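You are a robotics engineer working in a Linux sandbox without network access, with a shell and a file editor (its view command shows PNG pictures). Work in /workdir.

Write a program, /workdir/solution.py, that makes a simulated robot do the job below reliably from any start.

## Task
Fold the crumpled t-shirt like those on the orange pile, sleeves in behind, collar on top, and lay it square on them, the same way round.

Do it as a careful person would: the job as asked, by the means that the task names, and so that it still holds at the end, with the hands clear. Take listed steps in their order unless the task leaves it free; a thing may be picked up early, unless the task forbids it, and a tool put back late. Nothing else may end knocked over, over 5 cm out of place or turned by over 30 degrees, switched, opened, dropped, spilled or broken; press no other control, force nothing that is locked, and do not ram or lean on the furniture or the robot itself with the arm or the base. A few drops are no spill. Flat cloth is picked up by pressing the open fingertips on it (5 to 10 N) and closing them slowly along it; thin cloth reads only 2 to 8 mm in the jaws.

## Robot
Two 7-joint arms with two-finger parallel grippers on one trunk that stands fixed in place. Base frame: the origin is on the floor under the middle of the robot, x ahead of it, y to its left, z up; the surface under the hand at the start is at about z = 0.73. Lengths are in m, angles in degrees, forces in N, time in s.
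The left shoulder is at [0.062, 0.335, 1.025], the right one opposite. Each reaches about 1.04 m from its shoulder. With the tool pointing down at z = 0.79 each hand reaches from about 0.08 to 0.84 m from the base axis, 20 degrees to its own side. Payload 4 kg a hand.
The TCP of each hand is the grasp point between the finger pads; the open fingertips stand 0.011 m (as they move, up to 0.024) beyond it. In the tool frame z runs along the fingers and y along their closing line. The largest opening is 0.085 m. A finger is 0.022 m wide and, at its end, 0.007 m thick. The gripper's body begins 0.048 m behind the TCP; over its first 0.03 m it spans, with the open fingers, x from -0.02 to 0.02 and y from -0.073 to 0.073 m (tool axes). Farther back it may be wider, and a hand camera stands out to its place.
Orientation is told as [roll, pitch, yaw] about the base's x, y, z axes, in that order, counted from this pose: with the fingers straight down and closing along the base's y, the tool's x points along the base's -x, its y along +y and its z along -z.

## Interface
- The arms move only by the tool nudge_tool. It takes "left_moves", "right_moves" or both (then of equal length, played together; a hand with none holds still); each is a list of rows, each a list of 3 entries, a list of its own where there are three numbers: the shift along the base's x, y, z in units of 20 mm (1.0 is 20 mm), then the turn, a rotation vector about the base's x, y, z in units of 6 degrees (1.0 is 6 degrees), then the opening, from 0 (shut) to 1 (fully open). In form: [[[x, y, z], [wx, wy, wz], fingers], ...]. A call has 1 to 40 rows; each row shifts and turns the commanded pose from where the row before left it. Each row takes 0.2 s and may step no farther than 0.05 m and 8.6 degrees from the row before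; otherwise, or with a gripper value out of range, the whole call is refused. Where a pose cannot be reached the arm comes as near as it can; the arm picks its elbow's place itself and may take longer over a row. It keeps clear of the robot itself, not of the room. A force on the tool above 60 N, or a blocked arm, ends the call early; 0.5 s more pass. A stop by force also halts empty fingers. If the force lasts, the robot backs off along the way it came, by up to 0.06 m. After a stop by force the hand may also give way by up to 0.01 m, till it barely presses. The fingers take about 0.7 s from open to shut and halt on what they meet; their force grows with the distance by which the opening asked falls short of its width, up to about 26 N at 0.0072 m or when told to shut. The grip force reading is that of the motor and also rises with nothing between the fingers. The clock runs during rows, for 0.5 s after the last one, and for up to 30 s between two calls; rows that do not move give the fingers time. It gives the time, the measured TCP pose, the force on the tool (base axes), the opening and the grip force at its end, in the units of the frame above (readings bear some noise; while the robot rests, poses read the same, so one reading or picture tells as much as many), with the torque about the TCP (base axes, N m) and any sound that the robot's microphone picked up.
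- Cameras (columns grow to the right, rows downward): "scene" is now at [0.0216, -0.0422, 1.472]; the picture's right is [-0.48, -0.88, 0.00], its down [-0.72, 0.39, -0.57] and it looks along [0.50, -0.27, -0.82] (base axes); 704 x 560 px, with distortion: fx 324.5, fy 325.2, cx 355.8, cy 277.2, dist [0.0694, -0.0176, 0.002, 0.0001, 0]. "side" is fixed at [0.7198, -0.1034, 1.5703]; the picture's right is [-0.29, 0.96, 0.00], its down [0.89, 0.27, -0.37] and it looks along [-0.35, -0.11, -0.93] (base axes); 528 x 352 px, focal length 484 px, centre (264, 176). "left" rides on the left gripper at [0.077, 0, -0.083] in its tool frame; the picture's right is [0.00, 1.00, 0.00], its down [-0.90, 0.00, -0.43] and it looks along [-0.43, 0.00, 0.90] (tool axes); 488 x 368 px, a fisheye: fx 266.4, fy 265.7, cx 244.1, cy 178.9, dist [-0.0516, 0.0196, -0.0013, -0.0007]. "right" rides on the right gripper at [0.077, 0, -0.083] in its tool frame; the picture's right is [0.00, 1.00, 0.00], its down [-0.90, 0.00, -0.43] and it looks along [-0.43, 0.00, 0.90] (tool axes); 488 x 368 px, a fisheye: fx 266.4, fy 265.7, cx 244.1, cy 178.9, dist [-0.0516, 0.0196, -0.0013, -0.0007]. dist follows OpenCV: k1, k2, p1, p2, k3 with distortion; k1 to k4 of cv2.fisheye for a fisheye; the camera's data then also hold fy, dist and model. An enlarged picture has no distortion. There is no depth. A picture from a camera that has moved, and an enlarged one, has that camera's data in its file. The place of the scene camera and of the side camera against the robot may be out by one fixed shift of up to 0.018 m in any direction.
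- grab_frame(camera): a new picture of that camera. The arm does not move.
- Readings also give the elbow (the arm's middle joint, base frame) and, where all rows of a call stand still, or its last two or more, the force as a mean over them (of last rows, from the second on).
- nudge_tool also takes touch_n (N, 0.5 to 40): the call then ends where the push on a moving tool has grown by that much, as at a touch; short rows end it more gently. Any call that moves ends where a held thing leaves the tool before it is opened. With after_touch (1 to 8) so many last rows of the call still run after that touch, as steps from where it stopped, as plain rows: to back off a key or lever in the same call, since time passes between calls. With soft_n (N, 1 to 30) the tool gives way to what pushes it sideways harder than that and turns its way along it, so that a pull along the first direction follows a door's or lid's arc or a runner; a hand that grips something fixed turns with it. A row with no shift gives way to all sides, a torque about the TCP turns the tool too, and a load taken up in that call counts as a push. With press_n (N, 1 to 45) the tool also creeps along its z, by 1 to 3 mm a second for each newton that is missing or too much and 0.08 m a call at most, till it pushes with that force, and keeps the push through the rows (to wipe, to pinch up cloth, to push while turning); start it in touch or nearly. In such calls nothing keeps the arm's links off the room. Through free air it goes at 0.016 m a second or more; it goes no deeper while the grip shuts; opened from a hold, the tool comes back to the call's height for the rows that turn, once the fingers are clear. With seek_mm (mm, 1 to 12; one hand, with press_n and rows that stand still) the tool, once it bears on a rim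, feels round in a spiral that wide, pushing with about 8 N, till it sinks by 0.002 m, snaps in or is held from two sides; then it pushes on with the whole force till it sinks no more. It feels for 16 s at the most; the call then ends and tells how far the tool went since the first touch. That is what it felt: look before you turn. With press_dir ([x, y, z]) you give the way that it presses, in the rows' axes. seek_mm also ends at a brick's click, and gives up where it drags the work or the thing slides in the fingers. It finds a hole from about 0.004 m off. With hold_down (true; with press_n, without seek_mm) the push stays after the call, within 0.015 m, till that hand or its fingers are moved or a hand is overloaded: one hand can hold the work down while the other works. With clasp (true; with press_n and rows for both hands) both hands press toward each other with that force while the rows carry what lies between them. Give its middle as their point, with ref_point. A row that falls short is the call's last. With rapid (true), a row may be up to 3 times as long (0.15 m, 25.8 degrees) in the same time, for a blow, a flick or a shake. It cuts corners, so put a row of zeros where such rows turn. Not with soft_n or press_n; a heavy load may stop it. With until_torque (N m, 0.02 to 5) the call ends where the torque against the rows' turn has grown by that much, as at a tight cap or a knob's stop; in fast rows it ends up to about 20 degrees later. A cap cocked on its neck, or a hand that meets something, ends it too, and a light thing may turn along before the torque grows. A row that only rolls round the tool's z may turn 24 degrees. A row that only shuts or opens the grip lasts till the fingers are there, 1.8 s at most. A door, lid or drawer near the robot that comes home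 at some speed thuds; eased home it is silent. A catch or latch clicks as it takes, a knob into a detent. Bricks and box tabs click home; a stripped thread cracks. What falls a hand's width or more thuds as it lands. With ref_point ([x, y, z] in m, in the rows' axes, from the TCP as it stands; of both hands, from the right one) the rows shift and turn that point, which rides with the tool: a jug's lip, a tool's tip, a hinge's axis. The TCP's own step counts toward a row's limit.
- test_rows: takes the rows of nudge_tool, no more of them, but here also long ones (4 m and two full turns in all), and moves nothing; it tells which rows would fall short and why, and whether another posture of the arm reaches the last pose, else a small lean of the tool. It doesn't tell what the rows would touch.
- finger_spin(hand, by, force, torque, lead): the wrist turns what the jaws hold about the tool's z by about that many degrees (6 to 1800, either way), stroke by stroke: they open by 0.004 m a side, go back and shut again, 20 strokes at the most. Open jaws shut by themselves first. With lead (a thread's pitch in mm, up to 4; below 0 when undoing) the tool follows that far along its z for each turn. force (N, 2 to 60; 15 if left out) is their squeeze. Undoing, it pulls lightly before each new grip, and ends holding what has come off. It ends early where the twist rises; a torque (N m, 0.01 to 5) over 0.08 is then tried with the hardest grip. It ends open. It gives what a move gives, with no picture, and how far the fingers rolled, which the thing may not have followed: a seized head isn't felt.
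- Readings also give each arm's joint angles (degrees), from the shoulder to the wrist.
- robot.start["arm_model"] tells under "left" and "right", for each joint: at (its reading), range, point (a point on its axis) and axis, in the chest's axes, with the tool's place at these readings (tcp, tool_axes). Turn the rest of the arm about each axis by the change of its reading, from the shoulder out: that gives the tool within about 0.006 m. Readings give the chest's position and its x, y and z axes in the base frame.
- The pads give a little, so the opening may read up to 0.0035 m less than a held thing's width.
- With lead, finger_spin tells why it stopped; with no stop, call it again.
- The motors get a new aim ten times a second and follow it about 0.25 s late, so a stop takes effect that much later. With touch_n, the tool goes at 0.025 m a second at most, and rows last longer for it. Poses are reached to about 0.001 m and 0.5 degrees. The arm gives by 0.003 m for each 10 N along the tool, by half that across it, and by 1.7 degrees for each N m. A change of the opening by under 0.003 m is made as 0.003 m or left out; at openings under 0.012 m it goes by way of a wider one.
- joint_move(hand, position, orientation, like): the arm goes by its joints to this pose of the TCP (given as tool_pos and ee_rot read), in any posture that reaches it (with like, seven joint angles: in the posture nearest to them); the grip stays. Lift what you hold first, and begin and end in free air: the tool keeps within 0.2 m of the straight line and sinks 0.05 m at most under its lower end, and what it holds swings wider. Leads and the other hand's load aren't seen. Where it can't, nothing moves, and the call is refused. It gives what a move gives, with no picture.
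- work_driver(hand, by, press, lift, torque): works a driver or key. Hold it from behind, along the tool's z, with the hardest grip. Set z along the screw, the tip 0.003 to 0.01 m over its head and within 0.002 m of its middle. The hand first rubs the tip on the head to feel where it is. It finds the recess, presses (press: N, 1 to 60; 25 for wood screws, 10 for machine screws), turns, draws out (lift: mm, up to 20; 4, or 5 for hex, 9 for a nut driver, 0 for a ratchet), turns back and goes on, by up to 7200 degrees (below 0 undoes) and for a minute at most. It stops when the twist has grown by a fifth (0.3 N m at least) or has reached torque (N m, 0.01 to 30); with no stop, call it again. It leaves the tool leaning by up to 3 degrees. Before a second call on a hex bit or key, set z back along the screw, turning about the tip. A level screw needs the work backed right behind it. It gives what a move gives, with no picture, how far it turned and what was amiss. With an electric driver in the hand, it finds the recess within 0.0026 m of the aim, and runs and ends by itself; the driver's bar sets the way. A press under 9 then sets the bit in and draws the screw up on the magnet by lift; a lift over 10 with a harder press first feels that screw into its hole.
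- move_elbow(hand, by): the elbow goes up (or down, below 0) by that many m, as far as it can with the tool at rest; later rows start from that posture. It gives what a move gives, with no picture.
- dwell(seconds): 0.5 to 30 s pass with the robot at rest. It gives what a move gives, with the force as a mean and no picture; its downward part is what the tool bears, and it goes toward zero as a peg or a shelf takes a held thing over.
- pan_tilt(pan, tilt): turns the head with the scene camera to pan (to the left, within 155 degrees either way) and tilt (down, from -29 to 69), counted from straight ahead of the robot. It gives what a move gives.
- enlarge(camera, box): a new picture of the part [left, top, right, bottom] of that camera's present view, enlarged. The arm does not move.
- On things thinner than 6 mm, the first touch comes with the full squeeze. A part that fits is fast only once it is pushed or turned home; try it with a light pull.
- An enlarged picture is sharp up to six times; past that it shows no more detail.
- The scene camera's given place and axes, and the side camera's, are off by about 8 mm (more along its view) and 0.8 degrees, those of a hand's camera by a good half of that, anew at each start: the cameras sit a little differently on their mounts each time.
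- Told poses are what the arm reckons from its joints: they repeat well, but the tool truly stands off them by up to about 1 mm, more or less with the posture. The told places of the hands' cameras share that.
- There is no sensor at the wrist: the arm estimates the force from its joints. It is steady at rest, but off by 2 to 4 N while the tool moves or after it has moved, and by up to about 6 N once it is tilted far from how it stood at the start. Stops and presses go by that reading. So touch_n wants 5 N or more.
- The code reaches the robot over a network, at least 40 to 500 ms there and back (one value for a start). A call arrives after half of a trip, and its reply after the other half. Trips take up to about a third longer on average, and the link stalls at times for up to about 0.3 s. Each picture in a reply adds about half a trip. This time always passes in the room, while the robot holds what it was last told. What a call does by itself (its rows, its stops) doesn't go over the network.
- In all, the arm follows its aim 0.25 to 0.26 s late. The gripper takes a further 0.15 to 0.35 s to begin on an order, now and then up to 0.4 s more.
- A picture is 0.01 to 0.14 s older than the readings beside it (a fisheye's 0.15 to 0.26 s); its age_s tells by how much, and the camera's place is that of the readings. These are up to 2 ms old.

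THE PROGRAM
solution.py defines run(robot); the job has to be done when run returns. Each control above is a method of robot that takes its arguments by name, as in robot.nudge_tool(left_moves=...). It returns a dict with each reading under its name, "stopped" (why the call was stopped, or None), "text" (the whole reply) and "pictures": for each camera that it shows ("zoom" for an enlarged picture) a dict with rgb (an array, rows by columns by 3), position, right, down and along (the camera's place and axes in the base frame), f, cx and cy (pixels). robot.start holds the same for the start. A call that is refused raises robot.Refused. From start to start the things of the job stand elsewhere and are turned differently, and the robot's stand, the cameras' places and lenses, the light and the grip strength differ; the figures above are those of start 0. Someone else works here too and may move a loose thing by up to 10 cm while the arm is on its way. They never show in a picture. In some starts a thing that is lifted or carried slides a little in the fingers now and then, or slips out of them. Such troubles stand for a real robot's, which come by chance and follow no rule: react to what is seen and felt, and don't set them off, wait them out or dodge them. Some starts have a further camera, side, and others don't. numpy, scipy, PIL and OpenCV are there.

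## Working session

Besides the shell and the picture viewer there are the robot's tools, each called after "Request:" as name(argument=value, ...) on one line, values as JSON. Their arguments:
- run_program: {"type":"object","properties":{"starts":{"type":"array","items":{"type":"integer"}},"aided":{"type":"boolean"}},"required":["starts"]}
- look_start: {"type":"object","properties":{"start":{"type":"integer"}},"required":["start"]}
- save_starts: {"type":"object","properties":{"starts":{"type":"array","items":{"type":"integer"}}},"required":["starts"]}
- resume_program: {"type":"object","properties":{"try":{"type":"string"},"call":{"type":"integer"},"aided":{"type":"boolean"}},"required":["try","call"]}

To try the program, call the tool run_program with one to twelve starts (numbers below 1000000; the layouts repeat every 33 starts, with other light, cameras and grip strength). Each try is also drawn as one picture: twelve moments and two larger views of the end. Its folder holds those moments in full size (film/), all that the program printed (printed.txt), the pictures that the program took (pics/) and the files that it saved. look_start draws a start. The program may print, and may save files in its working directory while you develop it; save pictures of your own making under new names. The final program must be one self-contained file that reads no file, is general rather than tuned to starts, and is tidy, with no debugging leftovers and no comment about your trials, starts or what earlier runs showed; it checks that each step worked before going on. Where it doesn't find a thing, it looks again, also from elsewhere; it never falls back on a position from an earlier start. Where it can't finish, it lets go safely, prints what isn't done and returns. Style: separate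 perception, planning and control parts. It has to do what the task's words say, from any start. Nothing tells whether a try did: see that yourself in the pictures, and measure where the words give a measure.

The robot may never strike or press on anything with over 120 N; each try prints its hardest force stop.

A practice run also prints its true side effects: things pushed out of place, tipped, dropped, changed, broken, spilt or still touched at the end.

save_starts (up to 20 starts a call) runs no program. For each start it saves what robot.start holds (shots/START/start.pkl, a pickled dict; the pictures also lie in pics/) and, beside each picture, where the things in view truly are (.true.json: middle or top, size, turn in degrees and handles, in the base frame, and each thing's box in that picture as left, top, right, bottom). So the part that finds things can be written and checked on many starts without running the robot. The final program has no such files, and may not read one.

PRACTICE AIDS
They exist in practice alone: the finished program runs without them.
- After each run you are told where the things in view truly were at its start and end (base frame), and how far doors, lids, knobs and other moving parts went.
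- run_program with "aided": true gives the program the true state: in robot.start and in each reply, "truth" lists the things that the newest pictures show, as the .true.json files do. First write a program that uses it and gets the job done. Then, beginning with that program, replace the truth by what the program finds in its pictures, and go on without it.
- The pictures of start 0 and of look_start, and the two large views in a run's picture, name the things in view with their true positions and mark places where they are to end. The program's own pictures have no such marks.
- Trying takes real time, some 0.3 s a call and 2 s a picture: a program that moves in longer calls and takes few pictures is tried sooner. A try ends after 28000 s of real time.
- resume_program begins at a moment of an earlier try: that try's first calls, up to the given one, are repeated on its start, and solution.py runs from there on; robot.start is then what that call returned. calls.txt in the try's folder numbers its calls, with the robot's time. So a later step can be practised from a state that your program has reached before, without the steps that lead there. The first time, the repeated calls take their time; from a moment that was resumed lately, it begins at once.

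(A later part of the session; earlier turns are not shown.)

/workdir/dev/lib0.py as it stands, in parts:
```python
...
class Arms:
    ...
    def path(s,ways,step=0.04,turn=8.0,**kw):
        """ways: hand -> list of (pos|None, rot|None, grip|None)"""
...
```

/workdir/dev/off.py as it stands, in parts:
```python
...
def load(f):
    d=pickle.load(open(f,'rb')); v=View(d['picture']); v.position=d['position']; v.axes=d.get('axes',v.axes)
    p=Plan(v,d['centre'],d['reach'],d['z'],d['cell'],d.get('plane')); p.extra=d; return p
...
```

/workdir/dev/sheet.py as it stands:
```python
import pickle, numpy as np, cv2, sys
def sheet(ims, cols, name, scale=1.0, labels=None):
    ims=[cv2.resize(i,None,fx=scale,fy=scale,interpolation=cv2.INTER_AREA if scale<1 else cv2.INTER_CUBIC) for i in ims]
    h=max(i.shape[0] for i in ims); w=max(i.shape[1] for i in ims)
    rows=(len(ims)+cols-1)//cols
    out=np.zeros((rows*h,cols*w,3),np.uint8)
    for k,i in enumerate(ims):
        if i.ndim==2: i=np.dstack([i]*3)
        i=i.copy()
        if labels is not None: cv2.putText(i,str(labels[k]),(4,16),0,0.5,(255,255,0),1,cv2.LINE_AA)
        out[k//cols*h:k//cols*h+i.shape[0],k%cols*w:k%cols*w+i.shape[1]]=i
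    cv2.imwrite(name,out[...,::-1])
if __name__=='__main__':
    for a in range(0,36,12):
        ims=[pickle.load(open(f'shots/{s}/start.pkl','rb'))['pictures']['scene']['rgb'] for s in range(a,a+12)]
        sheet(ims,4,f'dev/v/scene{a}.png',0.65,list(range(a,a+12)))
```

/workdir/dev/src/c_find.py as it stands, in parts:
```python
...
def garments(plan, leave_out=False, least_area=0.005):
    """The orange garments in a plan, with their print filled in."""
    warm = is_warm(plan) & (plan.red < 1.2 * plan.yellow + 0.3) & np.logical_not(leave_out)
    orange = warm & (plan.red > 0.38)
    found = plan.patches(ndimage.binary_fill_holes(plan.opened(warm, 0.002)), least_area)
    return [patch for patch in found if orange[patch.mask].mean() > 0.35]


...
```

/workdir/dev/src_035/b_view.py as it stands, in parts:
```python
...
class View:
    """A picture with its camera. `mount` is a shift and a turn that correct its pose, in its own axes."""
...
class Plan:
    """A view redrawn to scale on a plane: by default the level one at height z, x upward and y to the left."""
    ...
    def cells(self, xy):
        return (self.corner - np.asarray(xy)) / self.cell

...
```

View /workdir/dev/v/a.png

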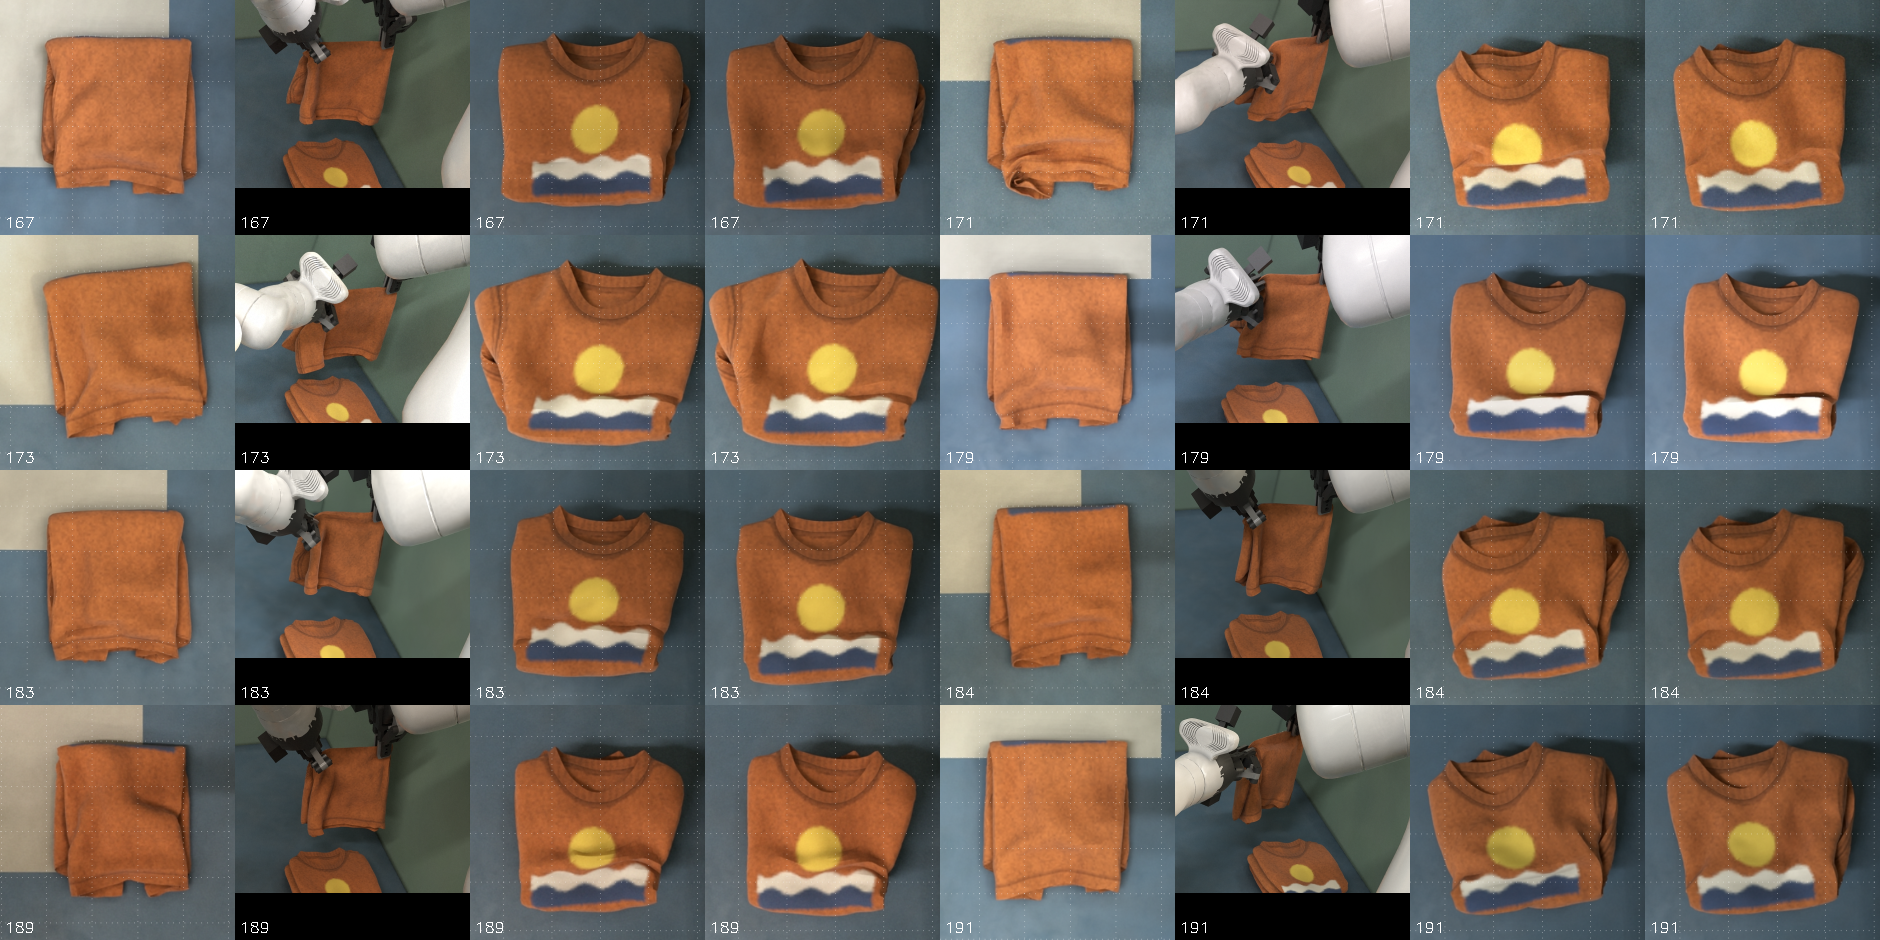

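```bash
cd /workdir; ls dev dev/src_035 runs | head -150
```

```text
dev:
cal.py
cam.py
crease.py
dbg.py
dec.py
dec2.py
e1.py
e2.py
e3.py
e4.py
e5.py
e6.py
e7.py
e8.py
e8_fold.py
end.py
g_run.py
ik.py
last.py
lib0.py
mk.sh
null.py
null2.py
off.py
one.py
q3.py
rows.py
seq.py
sheet.py
show.py
src
src_034
src_035
st.py
sub.py
v
x1.py
z.py

dev/src_035:
a_head.py
b_view.py
c_find.py
c_fit.py
d_plan.py
e_control.py
f_job.py

runs:
002_start1
004_start0
005_start0
006_start0
007_start0
008_start0
009_start0
010_start0
011_start0
012_start0
013_start24
013_start26
013_start32
013_start7
014_start0
015_start0
016_start0
017_start0
018_start0
019_start0
020_start0
021_start0
022_start0
023_start0
023_start1
023_start11
023_start24
023_start26
023_start8
024_start0
024_start1
024_start11
024_start24
024_start26
024_start8
025_start0
025_start1
025_start11
025_start24
025_start26
025_start8
026_start0
026_start11
026_start7
026_start8
027_start0
027_start11
027_start7
027_start8
028_start0
028_start26
028_start7
028_start8
029_start7
030_start7
031_start100
031_start101
031_start102
031_start103
031_start104
031_start105
032_start8
033_start8
034_start100
034_start102
034_start103
034_start104
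034_start106
034_start107
034_start108
034_start109
035_start110
035_start111
035_start112
035_start113
035_start114
035_start115
035_start116
035_start117
035_start139
035_start142
036_start116
037_start116
038_start116
039_start116
040_start116
041_start134
041_start138
041_start140
041_start146
041_start150
041_start151
041_start156
041_start158
042_start167
042_start171
042_start173
042_start179
042_start183
```

```bash
cd /workdir && cat dev/src/b_view.py dev/src/c_find.py dev/src/c_fit.py
```

```text
# ---------------------------------------------------------------- perception: pictures

class View:
    """A picture with its camera. `mount` is a shift and a turn that correct its pose, in its own axes."""

    def __init__(self, picture, mount=(0.0,) * 6):
        self.picture = picture
        self.rgb = np.ascontiguousarray(picture["rgb"], np.uint8)
        told = np.array([picture["right"], picture["down"], picture["along"]], float)
        self.axes = Rotation.from_rotvec(mount[3:]).as_matrix() @ told
        self.position = np.asarray(picture["position"], float) + np.asarray(mount[:3]) @ told

    def project(self, points):
        """Pixels at which points of the base frame are seen."""
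        x, y, z = np.moveaxis((np.asarray(points, float) - self.position) @ self.axes.T, -1, 0)
        lens = self.picture
        if lens.get("model") == "fisheye":
            radius = np.maximum(np.hypot(x, y), 1e-9)
            theta = np.arctan2(radius, z)
            scale = theta * np.polyval([*lens["dist"][::-1], 1.0], theta ** 2) / radius
            a, b = x * scale, y * scale
        else:
            a, b = (np.clip(c / np.maximum(z, 1e-3), -1.8, 1.8) for c in (x, y))
            if lens.get("dist") is not None:
                k1, k2, p1, p2, k3 = lens["dist"]
                r2 = a * a + b * b
                scale = np.polyval([k3, k2, k1, 1.0], r2)
                a, b = (a * scale + 2 * p1 * a * b + p2 * (r2 + 2 * a * a),
                        b * scale + 2 * p2 * a * b + p1 * (r2 + 2 * b * b))
        return np.stack([a * lens["f"] + lens["cx"], b * lens.get("fy", lens["f"]) + lens["cy"]], -1)

    def box_round(self, points):
        """The part of the picture that holds these points, for `enlarge`."""
        pixels = self.project(points)
        size = np.array(self.rgb.shape[1::-1])
        low, high = np.clip(pixels.min(0), 0, size - 16), np.clip(pixels.max(0), 16, size)
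        return [int(low[0]), int(low[1]), int(high[0]), int(high[1])]

    def shifted(self, xy, z_from, z_to):
        """Where a point that seems to lie at xy on one level lies if it is on another."""
        scale = (self.position[2] - z_to) / (self.position[2] - z_from)
        return self.position[:2] + (np.asarray(xy) - self.position[:2]) * scale


class Plan:
    """A view redrawn to scale on a plane: by default the level one at height z, x upward and y to the left."""

    def __init__(self, view, centre, reach, z=TABLE_Z, cell=0.001, plane=None):
        self.view, self.z, self.cell = view, z, cell
        self.plane = np.array([[0, 0, z], [1, 0, 0], [0, 1, 0]] if plane is None else plane, float)
        self.corner = np.asarray(centre[:2], float) + reach
        count = int(round(2 * reach / cell))
        self.grid = self.world(np.stack(np.mgrid[:count, :count], -1))
        pixels = view.project(self.in_space(self.grid)).astype(np.float32) - 0.5
        self.rgb = cv2.remap(view.rgb, pixels[..., 0], pixels[..., 1], cv2.INTER_LINEAR)
        self.seen = self.rgb.any(-1)
        logs = np.log(cv2.GaussianBlur(self.rgb.astype(np.float32), (0, 0), 0.8) + 4)
        self.red = logs[..., 0] - logs[..., 1]
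        self.yellow = logs[..., 1] - logs[..., 2]
        self.light = logs[..., 0]

    def in_space(self, xy):
        return self.plane[0] + np.asarray(xy) @ self.plane[1:]

    def world(self, cells):
        return self.corner - np.asarray(cells) * self.cell

    def cells(self, xy):
        return (self.corner - np.asarray(xy)) / self.cell

    def sample(self, layer, xy):
        rows_columns = np.moveaxis(self.cells(xy), -1, 0)
        return ndimage.map_coordinates(np.asarray(layer, np.float32), rows_columns, order=1, mode="nearest")

    def disc(self, radius):
        size = 2 * int(round(radius / self.cell)) + 1
        return cv2.getStructuringElement(cv2.MORPH_ELLIPSE, (size, size))

    def opened(self, mask, radius):
        return cv2.morphologyEx(mask.astype(np.uint8), cv2.MORPH_OPEN, self.disc(radius)) > 0

    def closed(self, mask, radius):
        return cv2.morphologyEx(mask.astype(np.uint8), cv2.MORPH_CLOSE, self.disc(radius)) > 0

    def patches(self, mask, least_area):
        labels, count = ndimage.label(mask)
        areas = np.bincount(labels.ravel(), minlength=count + 1) * self.cell ** 2
        return [Patch(self, labels == k) for k in range(1, count + 1) if areas[k] >= least_area]


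class Patch:
    """A connected region of a plan."""

    def __init__(self, plan, mask):
        self.plan, self.mask = plan, mask
        self.points = plan.world(np.argwhere(mask))
        self.centre = self.points.mean(0)
        self.area = len(self.points) * plan.cell ** 2

    @property
    def ray(self):
        """The line of sight to its centre, as two points."""
        return np.array([self.plan.view.position, self.plan.in_space(self.centre)])

    def farthest(self, xy):
        return self.points[np.linalg.norm(self.points - xy, axis=1).argmax()]

    @cached_property
    def depth(self):
        """For each cell, how far inside the border it is; below zero outside."""
        inside, outside = ndimage.distance_transform_edt(self.mask), ndimage.distance_transform_edt(~self.mask)
        return (np.where(self.mask, inside - 0.5, 0.5 - outside) * self.plan.cell).astype(np.float32)

    def outline(self, spacing=0.001):
        """The border, counterclockwise and evenly spaced."""
        contours, _ = cv2.findContours(self.mask.astype(np.uint8), cv2.RETR_EXTERNAL, cv2.CHAIN_APPROX_NONE)
        ring = self.plan.world(max(contours, key=len)[:, 0, ::-1])
        ring = ndimage.gaussian_filter1d(ring, 1.5, axis=0, mode="wrap")
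        ahead = np.roll(ring, -1, 0)
        if np.sum(ring[:, 0] * ahead[:, 1] - ring[:, 1] * ahead[:, 0]) < 0:
            ring = ring[::-1]
        ring = np.vstack([ring, ring[:1]])
        run = np.r_[0, np.cumsum(np.linalg.norm(np.diff(ring, axis=0), axis=1))]
        stations = np.arange(0, run[-1], spacing)
        return np.stack([np.interp(stations, run, ring[:, k]) for k in (0, 1)], -1)


# ---------------------------------------------------------------- perception: things

def is_warm(plan):
    """Orange or yellow, also where the picture is overexposed."""
    return (plan.red + plan.yellow > 0.55) | ((plan.rgb[..., 0] > 245) & (plan.yellow > 0.28))


def garments(plan, leave_out=False, least_area=0.005):
    """The orange garments in a plan, with their print filled in."""
    warm = is_warm(plan) & (plan.red < 1.2 * plan.yellow + 0.3) & np.logical_not(leave_out)
    orange = warm & (plan.red > 0.38)
    found = plan.patches(ndimage.binary_fill_holes(plan.opened(warm, 0.002)), least_area)
    return [patch for patch in found if orange[patch.mask].mean() > 0.35]


def sun_on(garment):
    """The yellow disc of the print, if it shows."""
    plan = garment.plan
    yellow = (garment.mask & (plan.red < 0.5 * np.median(plan.red[garment.mask]))
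              & (plan.yellow > 0.55 * np.median(plan.yellow[garment.mask])))
    discs = plan.patches(plan.opened(yellow, 0.005), 0.0002)
    return max(discs, key=lambda disc: disc.area) if discs else None


def collar_heading(garment):
    """Which way the collar lies from the print: the sun stands over the waves. None unless both show."""
    sun = sun_on(garment)
    if sun is None:
        return None
    rays = np.array([unit(angle) for angle in range(0, 360, 5)])
    waves = sum(garment.plan.sample(~is_warm(garment.plan), sun.centre + radius * rays)
                for radius in (0.035, 0.04, 0.045, 0.05))
    return heading(-waves @ rays) if waves.sum() > 15 else None


def print_frame(garment):
    """A frame on the sun of the print, with u toward the collar."""
    return Frame(sun_on(garment).centre, collar_heading(garment))


@dataclass(frozen=True)
class Packet:
    """A folded shirt: a frame in its middle with u toward the collar, its length and width, and its top's height.
    `bulge` is how far anything sticks out at its sides."""
    garment: Patch
    frame: Frame
    size: np.ndarray
    top: float
    bulge: float = 0.0

    def corner(self, along, across):
        return self.frame.world(self.size / 2 * [along, across])

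    def distance(self, xy):
        return np.linalg.norm(np.maximum(np.abs(self.frame.local(xy)) - self.size / 2, 0), axis=-1)

    def seen_again(self, garment):
        """Its frame after a move, going by its print on top of a garment or a pile."""
        before, now = print_frame(self.garment), print_frame(garment)
        return Frame(now.world(before.local(self.frame.origin)), wrap(self.frame.angle + now.angle - before.angle))


def borders(garment, frame, stations):
    """The v of the right and of the left border at each station along u."""
    across = np.arange(-0.25, 0.25, 0.001)
    inside = garment.plan.sample(garment.mask, frame.world(np.stack(np.meshgrid(stations, across), -1))) > 0.5
    return np.array([across[inside.argmax(0)], across[-1 - inside[::-1].argmax(0)]])


def packet_of(garment, rough_angle, top):
    """The box of a folded garment, along its line of symmetry."""
    ring, turns = garment.outline(), np.arange(10.0, 171.0, 10.0)
    sine = np.sin(np.radians(turns))

    def lopsidedness(angle):
        excess = np.max(ring @ unit(angle + turns), 0) - np.max(ring @ unit(angle - turns), 0)
        return np.sum(np.abs(excess - sine * (excess @ sine) / (sine @ sine)))

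    boxed = min(rough_angle + np.arange(-44, 45, 2), key=lambda a: np.ptp(Frame(0, a).local(ring), axis=0).prod())
    frame = Frame(garment.centre, float(min(boxed + np.arange(-10, 10.1, 0.5), key=lopsidedness)))
    (near, right), (far, left) = frame.local(ring).min(0), frame.local(ring).max(0)
    sides = np.median(borders(garment, frame, np.linspace(near + 0.02, far - 0.035, 30)), axis=1)
    return Packet(garment, Frame(frame.world([(near + far) / 2, sides.mean()]), frame.angle),
                  np.array([far - near, sides[1] - sides[0]]), top, max(sides[0] - right, left - sides[1]))


def locate_and_calibrate(sightings, guess):
    """From (picture, pixel) pairs of one point: that point, the camera's mount and the worst misfit in pixels."""
    spread = np.array([0.003] * 3 + [np.radians(0.3)] * 3)

    def misfit(x):
        seen = [View(picture, x[3:] * spread).project(x[:3]) - pixel for picture, pixel in sightings]
        return np.r_[np.ravel(seen) / 0.4, x[3:]]

    fit = least_squares(misfit, np.r_[guess, np.zeros(6)], x_scale=[0.003] * 3 + [1] * 6)
    return fit.x[:3], fit.x[3:] * spread, 0.4 * np.abs(fit.fun[:-6]).max()


def free_table(plan, clothes):
    """The x of the table's front edge, and the y of the first thing that stands to the left of the clothes."""
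    cloth = np.any([patch.mask for patch in clothes], axis=0)
    away = ndimage.distance_transform_edt(~cloth) * plan.cell
    tint = (plan.red + plan.yellow)[(away > 0.02) & (away < 0.08) & plan.seen]
    bare = plan.opened(plan.seen & (plan.red + plan.yellow < 0.5 * np.percentile(tint, 35)), 0.015)
    top = np.vstack([patch.points for patch in plan.patches(bare, 0.02) if away[patch.mask].min() < 0.12])
    lowest = min(patch.centre[1] for patch in clothes)
    lane = top[(top[:, 1] > lowest) & (top[:, 1] < lowest + 0.6)]
    front = float(np.percentile(lane[:, 0], 0.5))
    others = plan.world(np.argwhere(plan.opened(is_warm(plan) & (away > 0.02), 0.004)))
    others = others[(others[:, 0] > front + 0.05) & (others[:, 0] < 0.85) & (others[:, 1] > lowest + 0.3)]
    return front, float(others[:, 1].min()) if len(others) else np.inf


@dataclass(frozen=True)
class Corner:
    """A corner of an outline. Its edges are unit vectors away from it; `runs` tells how far they stay straight."""
    point: np.ndarray
    edges: np.ndarray
    runs: tuple
    flaw: float


def corners_of(patch, widest=120.0):
    """The sharp corners that stick out of an outline."""
    ring = patch.outline()
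    arms = [[np.roll(ring, -sign * step, 0) for step in (6, 15, 24)] for sign in (1, -1)]
    edges = np.stack([(far - near) / np.linalg.norm(far - near, axis=1)[:, None] for near, _, far in arms], 1)
    sine = cross(edges[:, 0], edges[:, 1])
    angle = np.degrees(np.arctan2(sine, np.sum(edges[:, 0] * edges[:, 1], 1)))
    meet = arms[0][0] + edges[:, 0] * (cross(arms[1][0] - arms[0][0], edges[:, 1]) / np.maximum(sine, 0.1))[:, None]
    bend = sum(np.linalg.norm(middle - (near + far) / 2, axis=1) for near, middle, far in arms)
    flaw = np.linalg.norm(meet - ring, axis=1) / 0.003 + bend / 0.002
    flaw[(angle < 35) | (angle > widest)] = np.inf
    found = []
    for k in np.flatnonzero((flaw == ndimage.minimum_filter1d(flaw, 31, mode="wrap")) & (flaw < 4)):
        runs = tuple(straight_run(np.roll(ring, -k, 0)[::sign][3:]) for sign in (1, -1))
        found.append(Corner((meet[k] + ring[k]) / 2, edges[k], runs, float(flaw[k])))
    return found


def straight_run(border):
    """How far a border runs before it turns off."""
    for end in range(12, min(len(border), 260), 3):
        chord = border[end] - border[0]
        if np.abs(cross(border[:end] - border[0], chord)).max() > (0.002 + 0.03 * length(chord)) * length(chord):
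            break
    return length(border[end] - border[0])


def stitching(plan, corner, k):
    """How much darker the cloth is where a hem's stitches would run along one edge of a corner."""
    edge, other = corner.edges[k], corner.edges[1 - k]
    inward = other - (other @ edge) * edge
    offsets = np.arange(0.005, 0.0205, 0.0005)
    spots = (corner.point + np.arange(0.006, 0.03, 0.002)[:, None, None] * edge
             + offsets[None, :, None] * inward / length(inward))
    profile = np.median(plan.sample(plan.light, spots), axis=0)
    return float(np.max(np.minimum(profile[:-12], profile[12:]) - profile[6:-6]))


def hem_corners(garment):
    """The corners that may be the hem's, the likeliest first, each with the hem as its first edge."""
    found, rated = corners_of(garment), []
    for corner in found:
        lines = [stitching(garment.plan, corner, k) for k in (0, 1)]
        k = int(np.argmax(lines))
        hem, side = corner.edges[k], corner.edges[1 - k]
        cuff = any(length(other.point - corner.point - CUFF_WIDTH * hem) < 0.025 for other in found)
        merit = (min(lines[k] / 0.04, 2) + min(corner.runs[k], 0.1) / 0.05 + min(corner.runs[1 - k], 0.08) / 0.05
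                 - corner.flaw - 4 * abs(hem @ side) - 4 * cuff)
        rated.append((merit, Corner(corner.point, np.array([hem, side]), corner.runs, corner.flaw)))
    return sorted(rated, key=lambda pair: -pair[0])


def mirrored(half):
    return np.vstack([half, half[-2:0:-1] * [1, -1]])


def along(corners, spacing=0.004):
    """Evenly spaced points on a line through some corners."""
    corners = np.asarray(corners, float)
    run = np.r_[0, np.cumsum(np.linalg.norm(np.diff(corners, axis=0), axis=1))]
    stations = np.linspace(0, run[-1], max(2, int(run[-1] / spacing) + 1))
    return np.stack([np.interp(stations, run, corners[:, k]) for k in (0, 1)], -1)


@cache
def pattern_depths():
    """How far inside the flat pattern each point of a 1 mm grid lies; the grid's middle is the pattern's origin."""
    inside = cv2.fillPoly(np.zeros((1201, 1201), np.uint8),
                          [np.round(mirrored(PATTERN)[:, ::-1] * 1000 + 600).astype(np.int32)], 1) > 0
    return (ndimage.distance_transform_edt(inside) - ndimage.distance_transform_edt(~inside)) / 1000


def pattern_depth(uv):
    cells = np.clip(np.round(uv * 1000).astype(int) + 600, 0, 1200)
    return pattern_depths()[cells[..., 0], cells[..., 1]]


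@dataclass(frozen=True)
class Layout:
    """A garment with the flat pattern laid over it. Side 1 is to the left, looking from the hem to the collar."""
    garment: Patch
    frame: Frame

    def depth(self, uv):
        return self.garment.plan.sample(self.garment.depth, self.frame.world(uv))

    def follows(self, corners, side, tolerance=0.009):
        """The share of a stretch of the pattern's border that the garment's border follows."""
        return float(np.mean(np.abs(self.depth(along(np.asarray(corners) * [1, side]))) < tolerance))

    def inside_edge(self, uv, inward, bite):
        """The point `bite` inside the garment's border, on a line through a point of the pattern's border."""
        line = np.asarray(uv) + np.arange(-0.03, 0.06, 0.001)[:, None] * inward
        return self.frame.world(line[np.argmax(self.depth(line) > 0)] + bite * inward)

    def swung(self, side):
        """The pattern turned about the neck onto one shoulder, which may lie askew."""
        neck, angles = self.frame.world(PATTERN[-1]), self.frame.angle + np.array(sorted(range(-30, 31, 2), key=abs))
        layouts = [Layout(self.garment, Frame(Frame(neck, angle).world(-PATTERN[-1]), angle)) for angle in angles]
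        return max(layouts, key=lambda layout: sum(layout.follows(PATTERN[4:], side, t) for t in (0.006, 0.012)))

    def shows_hem(self, side):
        """Whether a corner of the hem lies open, with the side seam above it."""
        return self.follows(PATTERN[:2], side, 0.014) > 0.7 and self.follows(PATTERN[1:3], side, 0.022) > 0.7

    def half_shown(self, side):
        """The share of one half's border that shows, from the hem's corner round the sleeve to the collar."""
        return self.follows(PATTERN[1:8], side, 0.014)

    def is_flat(self, side):
        """Whether one half lies spread out from the hem to the collar, with its sleeve sticking out."""
        sleeve = self.depth([[CUFF_MIDDLE[0], side * (ARMPIT[1] + 0.02)]])[0] > 0
        return self.shows_hem(side) and sleeve and self.follows(PATTERN[6:], side, 0.014) > 0.7

    def is_folded(self, side, crease):
        """Whether one side is folded in along a straight crease."""
        border = side * borders(self.garment, self.frame, np.linspace(0.03, 0.29, 14))[(side + 1) // 2]
        return bool(np.all(np.abs(border - crease) < 0.028))


def fit_pattern(garment):
    """Lays the pattern, collar away from the robot, where it explains most of the outline and one half fits well."""
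    ring = garment.outline(0.008) - garment.centre

    def best_of(angles, centre, reach, step, tolerance):
        shifts = np.arange(-reach, reach + step / 2, step)
        places = centre + np.stack(np.meshgrid(shifts, shifts), -1).reshape(-1, 2)
        rated = []
        for angle in angles:
            depth = pattern_depth(Frame(np.zeros(2), angle).local(ring) + places[:, None]) / tolerance
            merit = np.mean(1 / (1 + depth ** 2) - 0.5 * (depth < -2), axis=1)
            layout = Layout(garment, Frame(Frame(garment.centre, angle).world(-places[merit.argmax()]), float(angle)))
            rated.append((merit.max() + 0.4 * max(map(layout.half_shown, (1, -1))), layout))
        return max(rated, key=lambda entry: entry[0])[1]

    rough = best_of(np.arange(-72, 73, 4.0), np.array([0.17, 0.0]), 0.11, 0.008, 0.008).frame
    return best_of(rough.angle + np.arange(-4, 4.1, 0.5), rough.local(garment.centre), 0.01, 0.001, 0.005)


def tip_near(garment, xy):
    """The end of a garment that sticks out toward xy, and the way into the cloth from there."""
    ring = garment.outline()
    ring = ring[np.linalg.norm(ring - xy, axis=1) < np.linalg.norm(ring - xy, axis=1).min() + 0.04]
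    tip = ring[np.linalg.norm(ring - garment.centre, axis=1).argmax()]
    inward = garment.points[np.linalg.norm(garment.points - tip, axis=1) < 0.04].mean(0) - tip
    return tip, inward / length(inward)


def lowest_tip(plan):
    """In an upright plan of a hanging garment: its lowest tip, and the middle of the cloth just above that."""
    found = garments(plan, least_area=0.002)
    if not found:
        return None
    points = max(found, key=lambda patch: patch.points[:, 0].max() + patch.area).points
    above = points[:, 0] - points[:, 0].min()
    return plan.in_space([points[above < 0.012].mean(0), points[above < 0.07].mean(0)])


def crossing(rays):
    """The point nearest to some rays, each given by two points."""
    ways = [(b - a) / length(b - a) for a, b in rays]
    across = [np.eye(3) - np.outer(way, way) for way in ways]
    return np.linalg.solve(sum(across), sum(matrix @ a for matrix, (a, _) in zip(across, rays)))
```

```bash
cd /workdir && cat dev/end.py dev/lib0.py dev/mk.sh; ls runs/042_start183 runs/042_start183/pics | head -80; cat runs/042_start183/printed.txt | head -5; python3 - <<'E'
import json,glob
f=sorted(glob.glob('shots/*/pics/*.true.json'))[0]; print(f)
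for t in json.load(open(f)):
    if 'shirt' in t['name']: print(t)
E
```

```text
# end.py run size n : per start: look before 'round', before 'stack', the hanging zoom, the final look
import sys,glob,cv2,re,json,numpy as np
sys.path.insert(0,'/workdir/dev')
from sheet import sheet
size=int(sys.argv[2]); ims=[]; tags=sys.argv[4].split(',')
def fit(im):
    s=size/max(im.shape[:2]); im=cv2.resize(im,None,fx=s,fy=s,interpolation=cv2.INTER_AREA)
    return cv2.copyMakeBorder(im,0,size-im.shape[0],0,size-im.shape[1],0)
for d in sorted(glob.glob(f'/workdir/runs/{sys.argv[1]}_*')):
    if len(sys.argv)>5 and d.split('start')[1] not in sys.argv[5:]: continue
    t=open(d+'/printed.txt').read()
    if not re.search('^final',t,re.M): continue
    for tag in tags:
        if tag=='hung':
            zs=[f for f in sorted(glob.glob(d+'/pics/*zoom.png')) if json.load(open(f[:-3]+'json'))['position'][2]>1.4]
            im=cv2.imread(zs[-1])[...,::-1] if zs else np.zeros((9,9,3),np.uint8)
        else:
            n=re.findall(rf'^{tag} o(\d+)',t,re.M)[-1]
            im=cv2.imread(glob.glob(f'{d}/o_{int(n):02d}*.png')[0])[...,::-1][50:-50,50:-50]
        im=fit(im); cv2.putText(im,d.split('start')[1],(4,size-8),0,0.5,(255,255,255),1); ims.append(im)
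sheet(ims,int(sys.argv[3]),'/workdir/dev/v/a.png',1)
import numpy as np, cv2, pickle, time
from scipy.spatial.transform import Rotation as Rot, Slerp
HANDS=('left','right')
def rot(yaw=0,pitch=0,roll=0): return Rot.from_euler('xyz',[roll,pitch,yaw],degrees=True)
class Arms:
    def __init__(s,robot):
        s.robot=robot; s.last=robot.start; s.n=0
        s.grip={h:(1.0 if robot.start[h+'_finger_gap']>0.08 else 0.0 if robot.start[h+'_finger_gap']<0.012 else robot.start[h+'_finger_gap']/0.085) for h in HANDS}
    def pos(s,h): return np.array(s.last[h+'_tool_pos'])
    def ori(s,h): return Rot.from_euler('xyz',s.last[h+'_ee_rot'],degrees=True)
    def gap(s,h): return s.last[h+'_finger_gap']
    def force(s,h): return np.array(s.last[h+'_wrist_force'])
    def show(s,tag=''):
        r=s.last
        print(f"[{tag}] t={r['time_s']} stop={r['stopped']}")
        for h in getattr(s,"used",HANDS): print("   ",h[0],r[h+'_tool_pos'],r[h+'_ee_rot'],'F',r[h+'_wrist_force'],'gap',r[h+'_finger_gap'],r[h+'_finger_force'])
    def call(s,rows,**kw):
        s.last=s.robot.nudge_tool(**{h+'_moves':r for h,r in rows.items()},**kw)
        for h,r in rows.items(): s.grip[h]=r[-1][2]
        s.used=list(rows)
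        note=[l for l in s.last['text'].split('\n') if not l.startswith(('left_','right_','time_s','chest','head pan','left joints allow','right joints allow'))]
        if note: print('   NOTE',' | '.join(note)[:300])
        return s.last
    def path(s,ways,step=0.04,turn=8.0,**kw):
        """ways: hand -> list of (pos|None, rot|None, grip|None)"""
        cur={h:(s.pos(h),s.ori(h),s.grip[h]) for h in ways}
        rows={h:[] for h in ways}
        for k in range(len(next(iter(ways.values())))):
            nxt={}; n=1
            for h in ways:
                w=tuple(ways[h][k])+(None,)*3
                p=cur[h][0] if w[0] is None else np.array(w[0],float); r=cur[h][1] if w[1] is None else w[1]; g=cur[h][2] if w[2] is None else w[2]
                nxt[h]=(p,r,g)
                n=max(n,int(np.ceil(np.linalg.norm(p-cur[h][0])/step)),int(np.ceil(np.degrees((r*cur[h][1].inv()).magnitude())/turn)))
            for h in ways:
                d=(nxt[h][0]-cur[h][0])/n/0.02; w=(nxt[h][1]*cur[h][1].inv()).as_rotvec(degrees=True)/n/6
                rows[h]+=[[d.tolist(),w.tolist(),float(nxt[h][2])] for _ in range(n)]
            cur=nxt
        N=len(next(iter(rows.values())))
        for a in range(0,N,40):
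            r=s.call({h:rows[h][a:a+40] for h in rows},**kw)
            if r['stopped']: break
        return s.last
    def go(s,left=None,right=None,**kw):
        return s.path({h:[w] for h,w in (('left',left),('right',right)) if w is not None},**kw)
    def still(s,hands,grips,**kw):
        return s.call({h:[[[0,0,0],[0,0,0],float(g)] for g in grips] for h in hands},**kw)
    def snap(s,cam,name=None,box=None):
        r=s.robot.enlarge(camera=cam,box=box) if box is not None else s.robot.grab_frame(camera=cam)
        p=r['pictures']['zoom' if box is not None else cam]
        if name: pickle.dump((p,{k:v for k,v in r.items() if k!='pictures'}),open(name+'.pkl','wb'))
        if 'truth' in r:
            for t in r['truth']:
                if 'crumpled' in t['name']: s.truth=t; print('   truth',t['own_corners'],'neck',t['neck'],'top',t['top_z'],'open',t['lies_open'],{k:v for k,v in t.items() if k not in ('name','centre','corners','top_z','own_corners','lies_open','neck','box')})
        return p
    def zoom(s,P,size,name=None,cam='scene'):
        c=s.cams.get(cam) if hasattr(s,'cams') else None
        if c is None:
            c=s.snap(cam); s.cams={cam:c} if cam in('scene','side') else {}
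        uv=project(c,P); d=np.linalg.norm(np.array(P)-c['position']); h=size/2/d*c['f']
        H,W=c['rgb'].shape[:2]
        box=[max(0,uv[0]-h*1.25),max(0,uv[1]-h),min(W,uv[0]+h*1.25),min(H,uv[1]+h)]
        return s.snap(cam,name,box=[int(b) for b in box])
    def head(s,pan,tilt):
        s.robot.pan_tilt(pan=pan,tilt=tilt); s.cams={}
    def pinch(s,pts,open_=0.35,press=6,zt=0.73,safe=0.80):
        """pts: hand -> (x,y,rot)"""
        s.path({h:[([p[0],p[1],max(s.pos(h)[2]-0.1,safe+0.02)],p[2],open_),([p[0],p[1],zt+0.045],),([p[0],p[1],zt+0.027],)] for h,p in pts.items()})
        t=s.last['time_s']
        s.call({h:[[[0.005*(-1)**k,0,0],[0,0,0],float(g)] for k,g in enumerate([open_]*2+[open_*0.6,open_*0.3,0,0,0,0])] for h in pts},**({'press_n':press} if press else {})); s.show('pinched %.1f'%(s.last['time_s']-t))
    def carry(s,ways,step=0.025,open_=0.3,up=0.05):
        s.path({h:[(p,) if len(p)==3 and np.isscalar(p[0]) else p for p in w] for h,w in ways.items()},step=step); s.show('carried')
        if open_:
            s.still(list(ways),[open_])
            s.path({h:[(s.pos(h)+[0,0,up],)] for h in ways})
import numpy as np, cv2
def project(cam, P):
    P=np.asarray(P,float); d=P-np.asarray(cam['position'])
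    x=d@np.asarray(cam['right']); y=d@np.asarray(cam['down']); z=d@np.asarray(cam['along'])
    fx=cam['f']; fy=cam.get('fy',fx); m=cam.get('model')
    if m=='fisheye':
        r=np.hypot(x,y); th=np.arctan2(r,z); k=cam['dist']; t2=th*th
        s=th*(1+t2*(k[0]+t2*(k[1]+t2*(k[2]+t2*k[3]))))/np.maximum(r,1e-9)
        a,b=x*s,y*s
    else:
        z=np.maximum(z,1e-3); a,b=x/z,y/z
        if m=='radial':
            k1,k2,p1,p2,k3=cam['dist']; r2=a*a+b*b; s=1+r2*(k1+r2*(k2+r2*k3))
            a,b=a*s+2*p1*a*b+p2*(r2+2*a*a), b*s+p1*(r2+2*b*b)+2*p2*a*b
    return np.stack([a*fx+cam['cx'],b*fy+cam['cy']],-1)
def ortho(cam,x0,x1,y0,y1,z,res=0.001):
    xs=np.arange(x1,x0,-res); ys=np.arange(y1,y0,-res)
    X,Y=np.meshgrid(xs,ys,indexing='ij')
    uv=project(cam,np.stack([X,Y,np.full_like(X,z)],-1)).astype(np.float32)
    return cv2.remap(cam['rgb'],uv[...,0]-0.5,uv[...,1]-0.5,cv2.INTER_CUBIC)

def tilt(deg,az,yaw):
    """fingers lean deg from straight down toward azimuth az"""
    a=np.radians(az); return Rot.from_rotvec(np.radians(deg)*np.array([np.sin(a),-np.cos(a),0]))*rot(yaw)
def survey(A,name,c=(0.52,0.0),size=0.5):
    p=A.zoom([c[0],c[1],0.73],size,name)
    cv2.imwrite(name+'_o.png',ortho(p,c[0]-0.27,c[0]+0.27,c[1]-0.3,c[1]+0.3,0.733)[...,::-1])
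def park(A):
    A.go(left=([0.36,0.30,0.95],),right=([0.40,-0.36,0.95],))
def grid(im,x1,y1,res=0.001):
    im=im.copy(); H,W=im.shape[:2]
    for k in range(-30,30):
        v=k*0.05; r=int(round((x1-v)/res)); c=int(round((y1-v)/res))
        if 0<=r<H: cv2.putText(im,f'{v:.2f}',(2,r+4),0,0.4,(255,255,0),1); im[r,40::6]=(255,255,255)
        if 0<=c<W: cv2.putText(im,f'{v:.2f}',(c-16,12),0,0.4,(255,255,0),1); im[16::6,c]=(255,255,255)
    return im
def survey(A,name,c=(0.52,0.0),size=0.5):
    p=dict(A.zoom([c[0],c[1],0.73],size,name)); p['position']=p['position']+np.array([0.004,0.008,0])
    cv2.imwrite('o_'+name+'.png',grid(ortho(p,c[0]-0.25,c[0]+0.25,c[1]-0.28,c[1]+0.28,0.733,0.0008),c[0]+0.25,c[1]+0.28,0.0008)[...,::-1])

def arc(p,q,h,z0=0.755,z1=0.757,n=6):
    p=np.array(p[:2]);q=np.array(q[:2])
    return [[*(p+(q-p)*(1-np.cos(t))/2), z0+(z1-z0)*t/np.pi+h*np.sin(t)] for t in np.linspace(0,np.pi,n+1)[1:]]
cd /workdir; cat dev/src/*.py dev/dbg.py "$@" > solution.py; python3 -m py_compile solution.py; date
runs/042_start183:
calls.txt
film
film.png
log.txt
o_01scene.pkl
o_01scene.png
o_02sq.pkl
o_02sq.png
o_03sq.pkl
o_03sq.png
o_04scene.pkl
o_04scene.png
o_05sq.pkl
o_05sq.png
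o_06hang.pkl
o_06hang.png
o_07hang.pkl
o_07hang.png
o_08hang.pkl
o_08hang.png
o_09hang.pkl
o_09hang.png
o_10hang.pkl
o_10hang.png
o_11hang.pkl
o_11hang.png
o_12scene.pkl
o_12scene.png
o_13sq.pkl
o_13sq.png
o_14hang.pkl
o_14hang.png
o_15hang.pkl
o_15hang.png
o_16hang.pkl
o_16hang.png
o_17sq.pkl
o_17sq.png
o_18sq.pkl
o_18sq.png
o_19sq.pkl
o_19sq.png
o_20sq.pkl
o_20sq.png
o_21sq.pkl
o_21sq.png
o_22sq.pkl
o_22sq.png
o_23sq.pkl
o_23sq.png
o_24sq.pkl
o_24sq.png
o_25sq.pkl
o_25sq.png
o_26sq.pkl
o_26sq.png
pics
printed.txt
solution.py

runs/042_start183/pics:
000_left.json
000_left.png
000_right.json
000_right.png
000_scene.json
000_scene.png
000_side.json
000_side.png
011_scene.json
011_scene.png
013_right.json
013_right.png
014_zoom.json
014_zoom.png
017_right.json
017_right.png
020_right.json
020_right.png
diagonal o5 t=65 
   missed
   missed
Trying again, as the left hand misses the shirt's lowest tip.
diagonal o13 t=139 
shots/0/pics/000_left.true.jsonTraceback (most recent call last):
  File "<stdin>", line 4, in <module>
TypeError: string indices must be integers, not 'str'
```

```bash
cd /workdir && python3 - <<'E'
import json,glob
d=json.load(open('shots/0/pics/000_scene.true.json'))
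ts=d if isinstance(d,list) else [v for v in d.values() if isinstance(v,list)][0]
for t in ts:
    if 'shirt' in t['name']: print(t)
E
cat > dev/fin.py <<'E'
# fin.py run size cols tags [starts]: looks on the pile with the true pile outline (green) and a 15 mm margin (red)
import sys,glob,cv2,re,pickle,numpy as np
sys.path.insert(0,'/workdir/dev')
from sheet import sheet
exec(''.join(open(f).read() for f in sorted(glob.glob('/workdir/dev/src/[a-d]*.py'))))
L={}
for ks,p in (((0,4,30,31),(.61,-.436)),((1,7,10),(.66,-.336)),((2,13),(.56,-.386)),((3,5),(.61,-.386)),((6,),(.66,-.536)),((8,21),(.56,-.536)),((9,15,16),(.56,-.436)),((11,20,27),(.71,-.386)),((12,29),(.66,-.436)),((14,),(.71,-.436)),((17,25),(.61,-.486)),((18,),(.66,-.386)),((19,22),(.61,-.336)),((23,32),(.56,-.486)),((24,),(.56,-.336)),((26,),(.71,-.536)),((28,),(.66,-.486))):
    for k in ks: L[k]=np.array(p)
def load(d,n,c,z,r=0.125,cell=0.0005):
    o=pickle.load(open(glob.glob(f'{d}/o_{int(n):02d}*.pkl')[0],'rb')); v=View(o['picture']); v.position,v.axes=o['position'],o['axes']
    return Plan(v,o['centre'] if c is None else c,r,z,cell)
if __name__=='__main__':
  size=int(sys.argv[2]); ims=[]
  for d in sorted(glob.glob(f'/workdir/runs/{sys.argv[1]}_*')):
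    s=d.split('start')[1]
    if len(sys.argv)>5 and s not in sys.argv[5:]: continue
    t=open(d+'/printed.txt').read(); c=L[int(s)%33]
    for tag in sys.argv[4].split(','):
      for n in re.findall(rf'^{tag} o(\d+)',t,re.M):
        on=tag in('laid','final','fixed')
        p=load(d,n,c if on else None,0.797 if on else 0.74); im=p.rgb.copy()
        if on:
            for m,col in ((0,(0,255,0)),(0.015,(255,0,0))):
                a,b=p.cells(c+[0.089+m,0.0815+m]),p.cells(c-[0.089+m,0.0815+m]); cv2.rectangle(im,(int(a[1]),int(a[0])),(int(b[1]),int(b[0])),col,1)
            g=max(garments(p),key=lambda g:g.area); uv=g.points-c
            print(s,tag,'far %.0f near %.0f left %.0f right %.0f'%tuple(1000*np.array([uv[:,0].max()-.089,-uv[:,0].min()-.089,uv[:,1].max()-.0815,-uv[:,1].min()-.0815])))
        im=cv2.resize(im,(size,size),interpolation=cv2.INTER_AREA); cv2.putText(im,s+' '+tag,(4,size-8),0,0.5,(255,255,255),1); ims.append(im)
  sheet(ims,int(sys.argv[3]),'/workdir/dev/v/a.png',1)
E
python3 dev/fin.py 042 400 4 laid
```

```text
{'name': 'crumpled t-shirt', 'centre': [0.604, -0.153, 0.75], 'corners': [[0.652, -0.257, 0.732], [0.685, -0.088, 0.738], [0.558, -0.097, 0.765], [0.553, -0.264, 0.752]], 'top_z': 0.791, 'own_corners': [[0.652, -0.257, 0.732], [0.564, -0.174, 0.731], [0.611, -0.087, 0.731], [0.682, -0.17, 0.737]], 'lies_open': 0.27, 'neck': [0.62, -0.197, 0.742], 'box': [261, 238, 338, 283]}
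{'name': 'folded orange t-shirt', 'centre': [0.61, -0.436, 0.78], 'size': [0.163, 0.178, 0.02], 'yaw': -90.0, 'tilt': 0, 'foot_top_z': [0.77, 0.79], 'box': [347, 193, 415, 242]}
{'name': 'folded orange t-shirt', 'centre': [0.615, -0.432, 0.76], 'size': [0.163, 0.178, 0.02], 'yaw': -89.0, 'tilt': 0, 'foot_top_z': [0.748, 0.772], 'box': [346, 213, 412, 247]}
{'name': 'folded orange t-shirt', 'centre': [0.608, -0.44, 0.74], 'size': [0.163, 0.178, 0.02], 'yaw': -91.0, 'tilt': 0, 'foot_top_z': [0.728, 0.752], 'box': [350, 223, 414, 252]}
167 laid far 3 near 1 left 10 right 26
171 laid far -8 near 2 left 12 right 4
173 laid far 8 near 6 left 33 right 41
179 laid far -5 near -0 left -2 right 22
183 laid far -3 near 3 left -1 right 17
184 laid far -7 near 2 left 6 right 25
189 laid far -9 near 2 left -6 right 20
191 laid far -3 near 2 left 22 right 11
```

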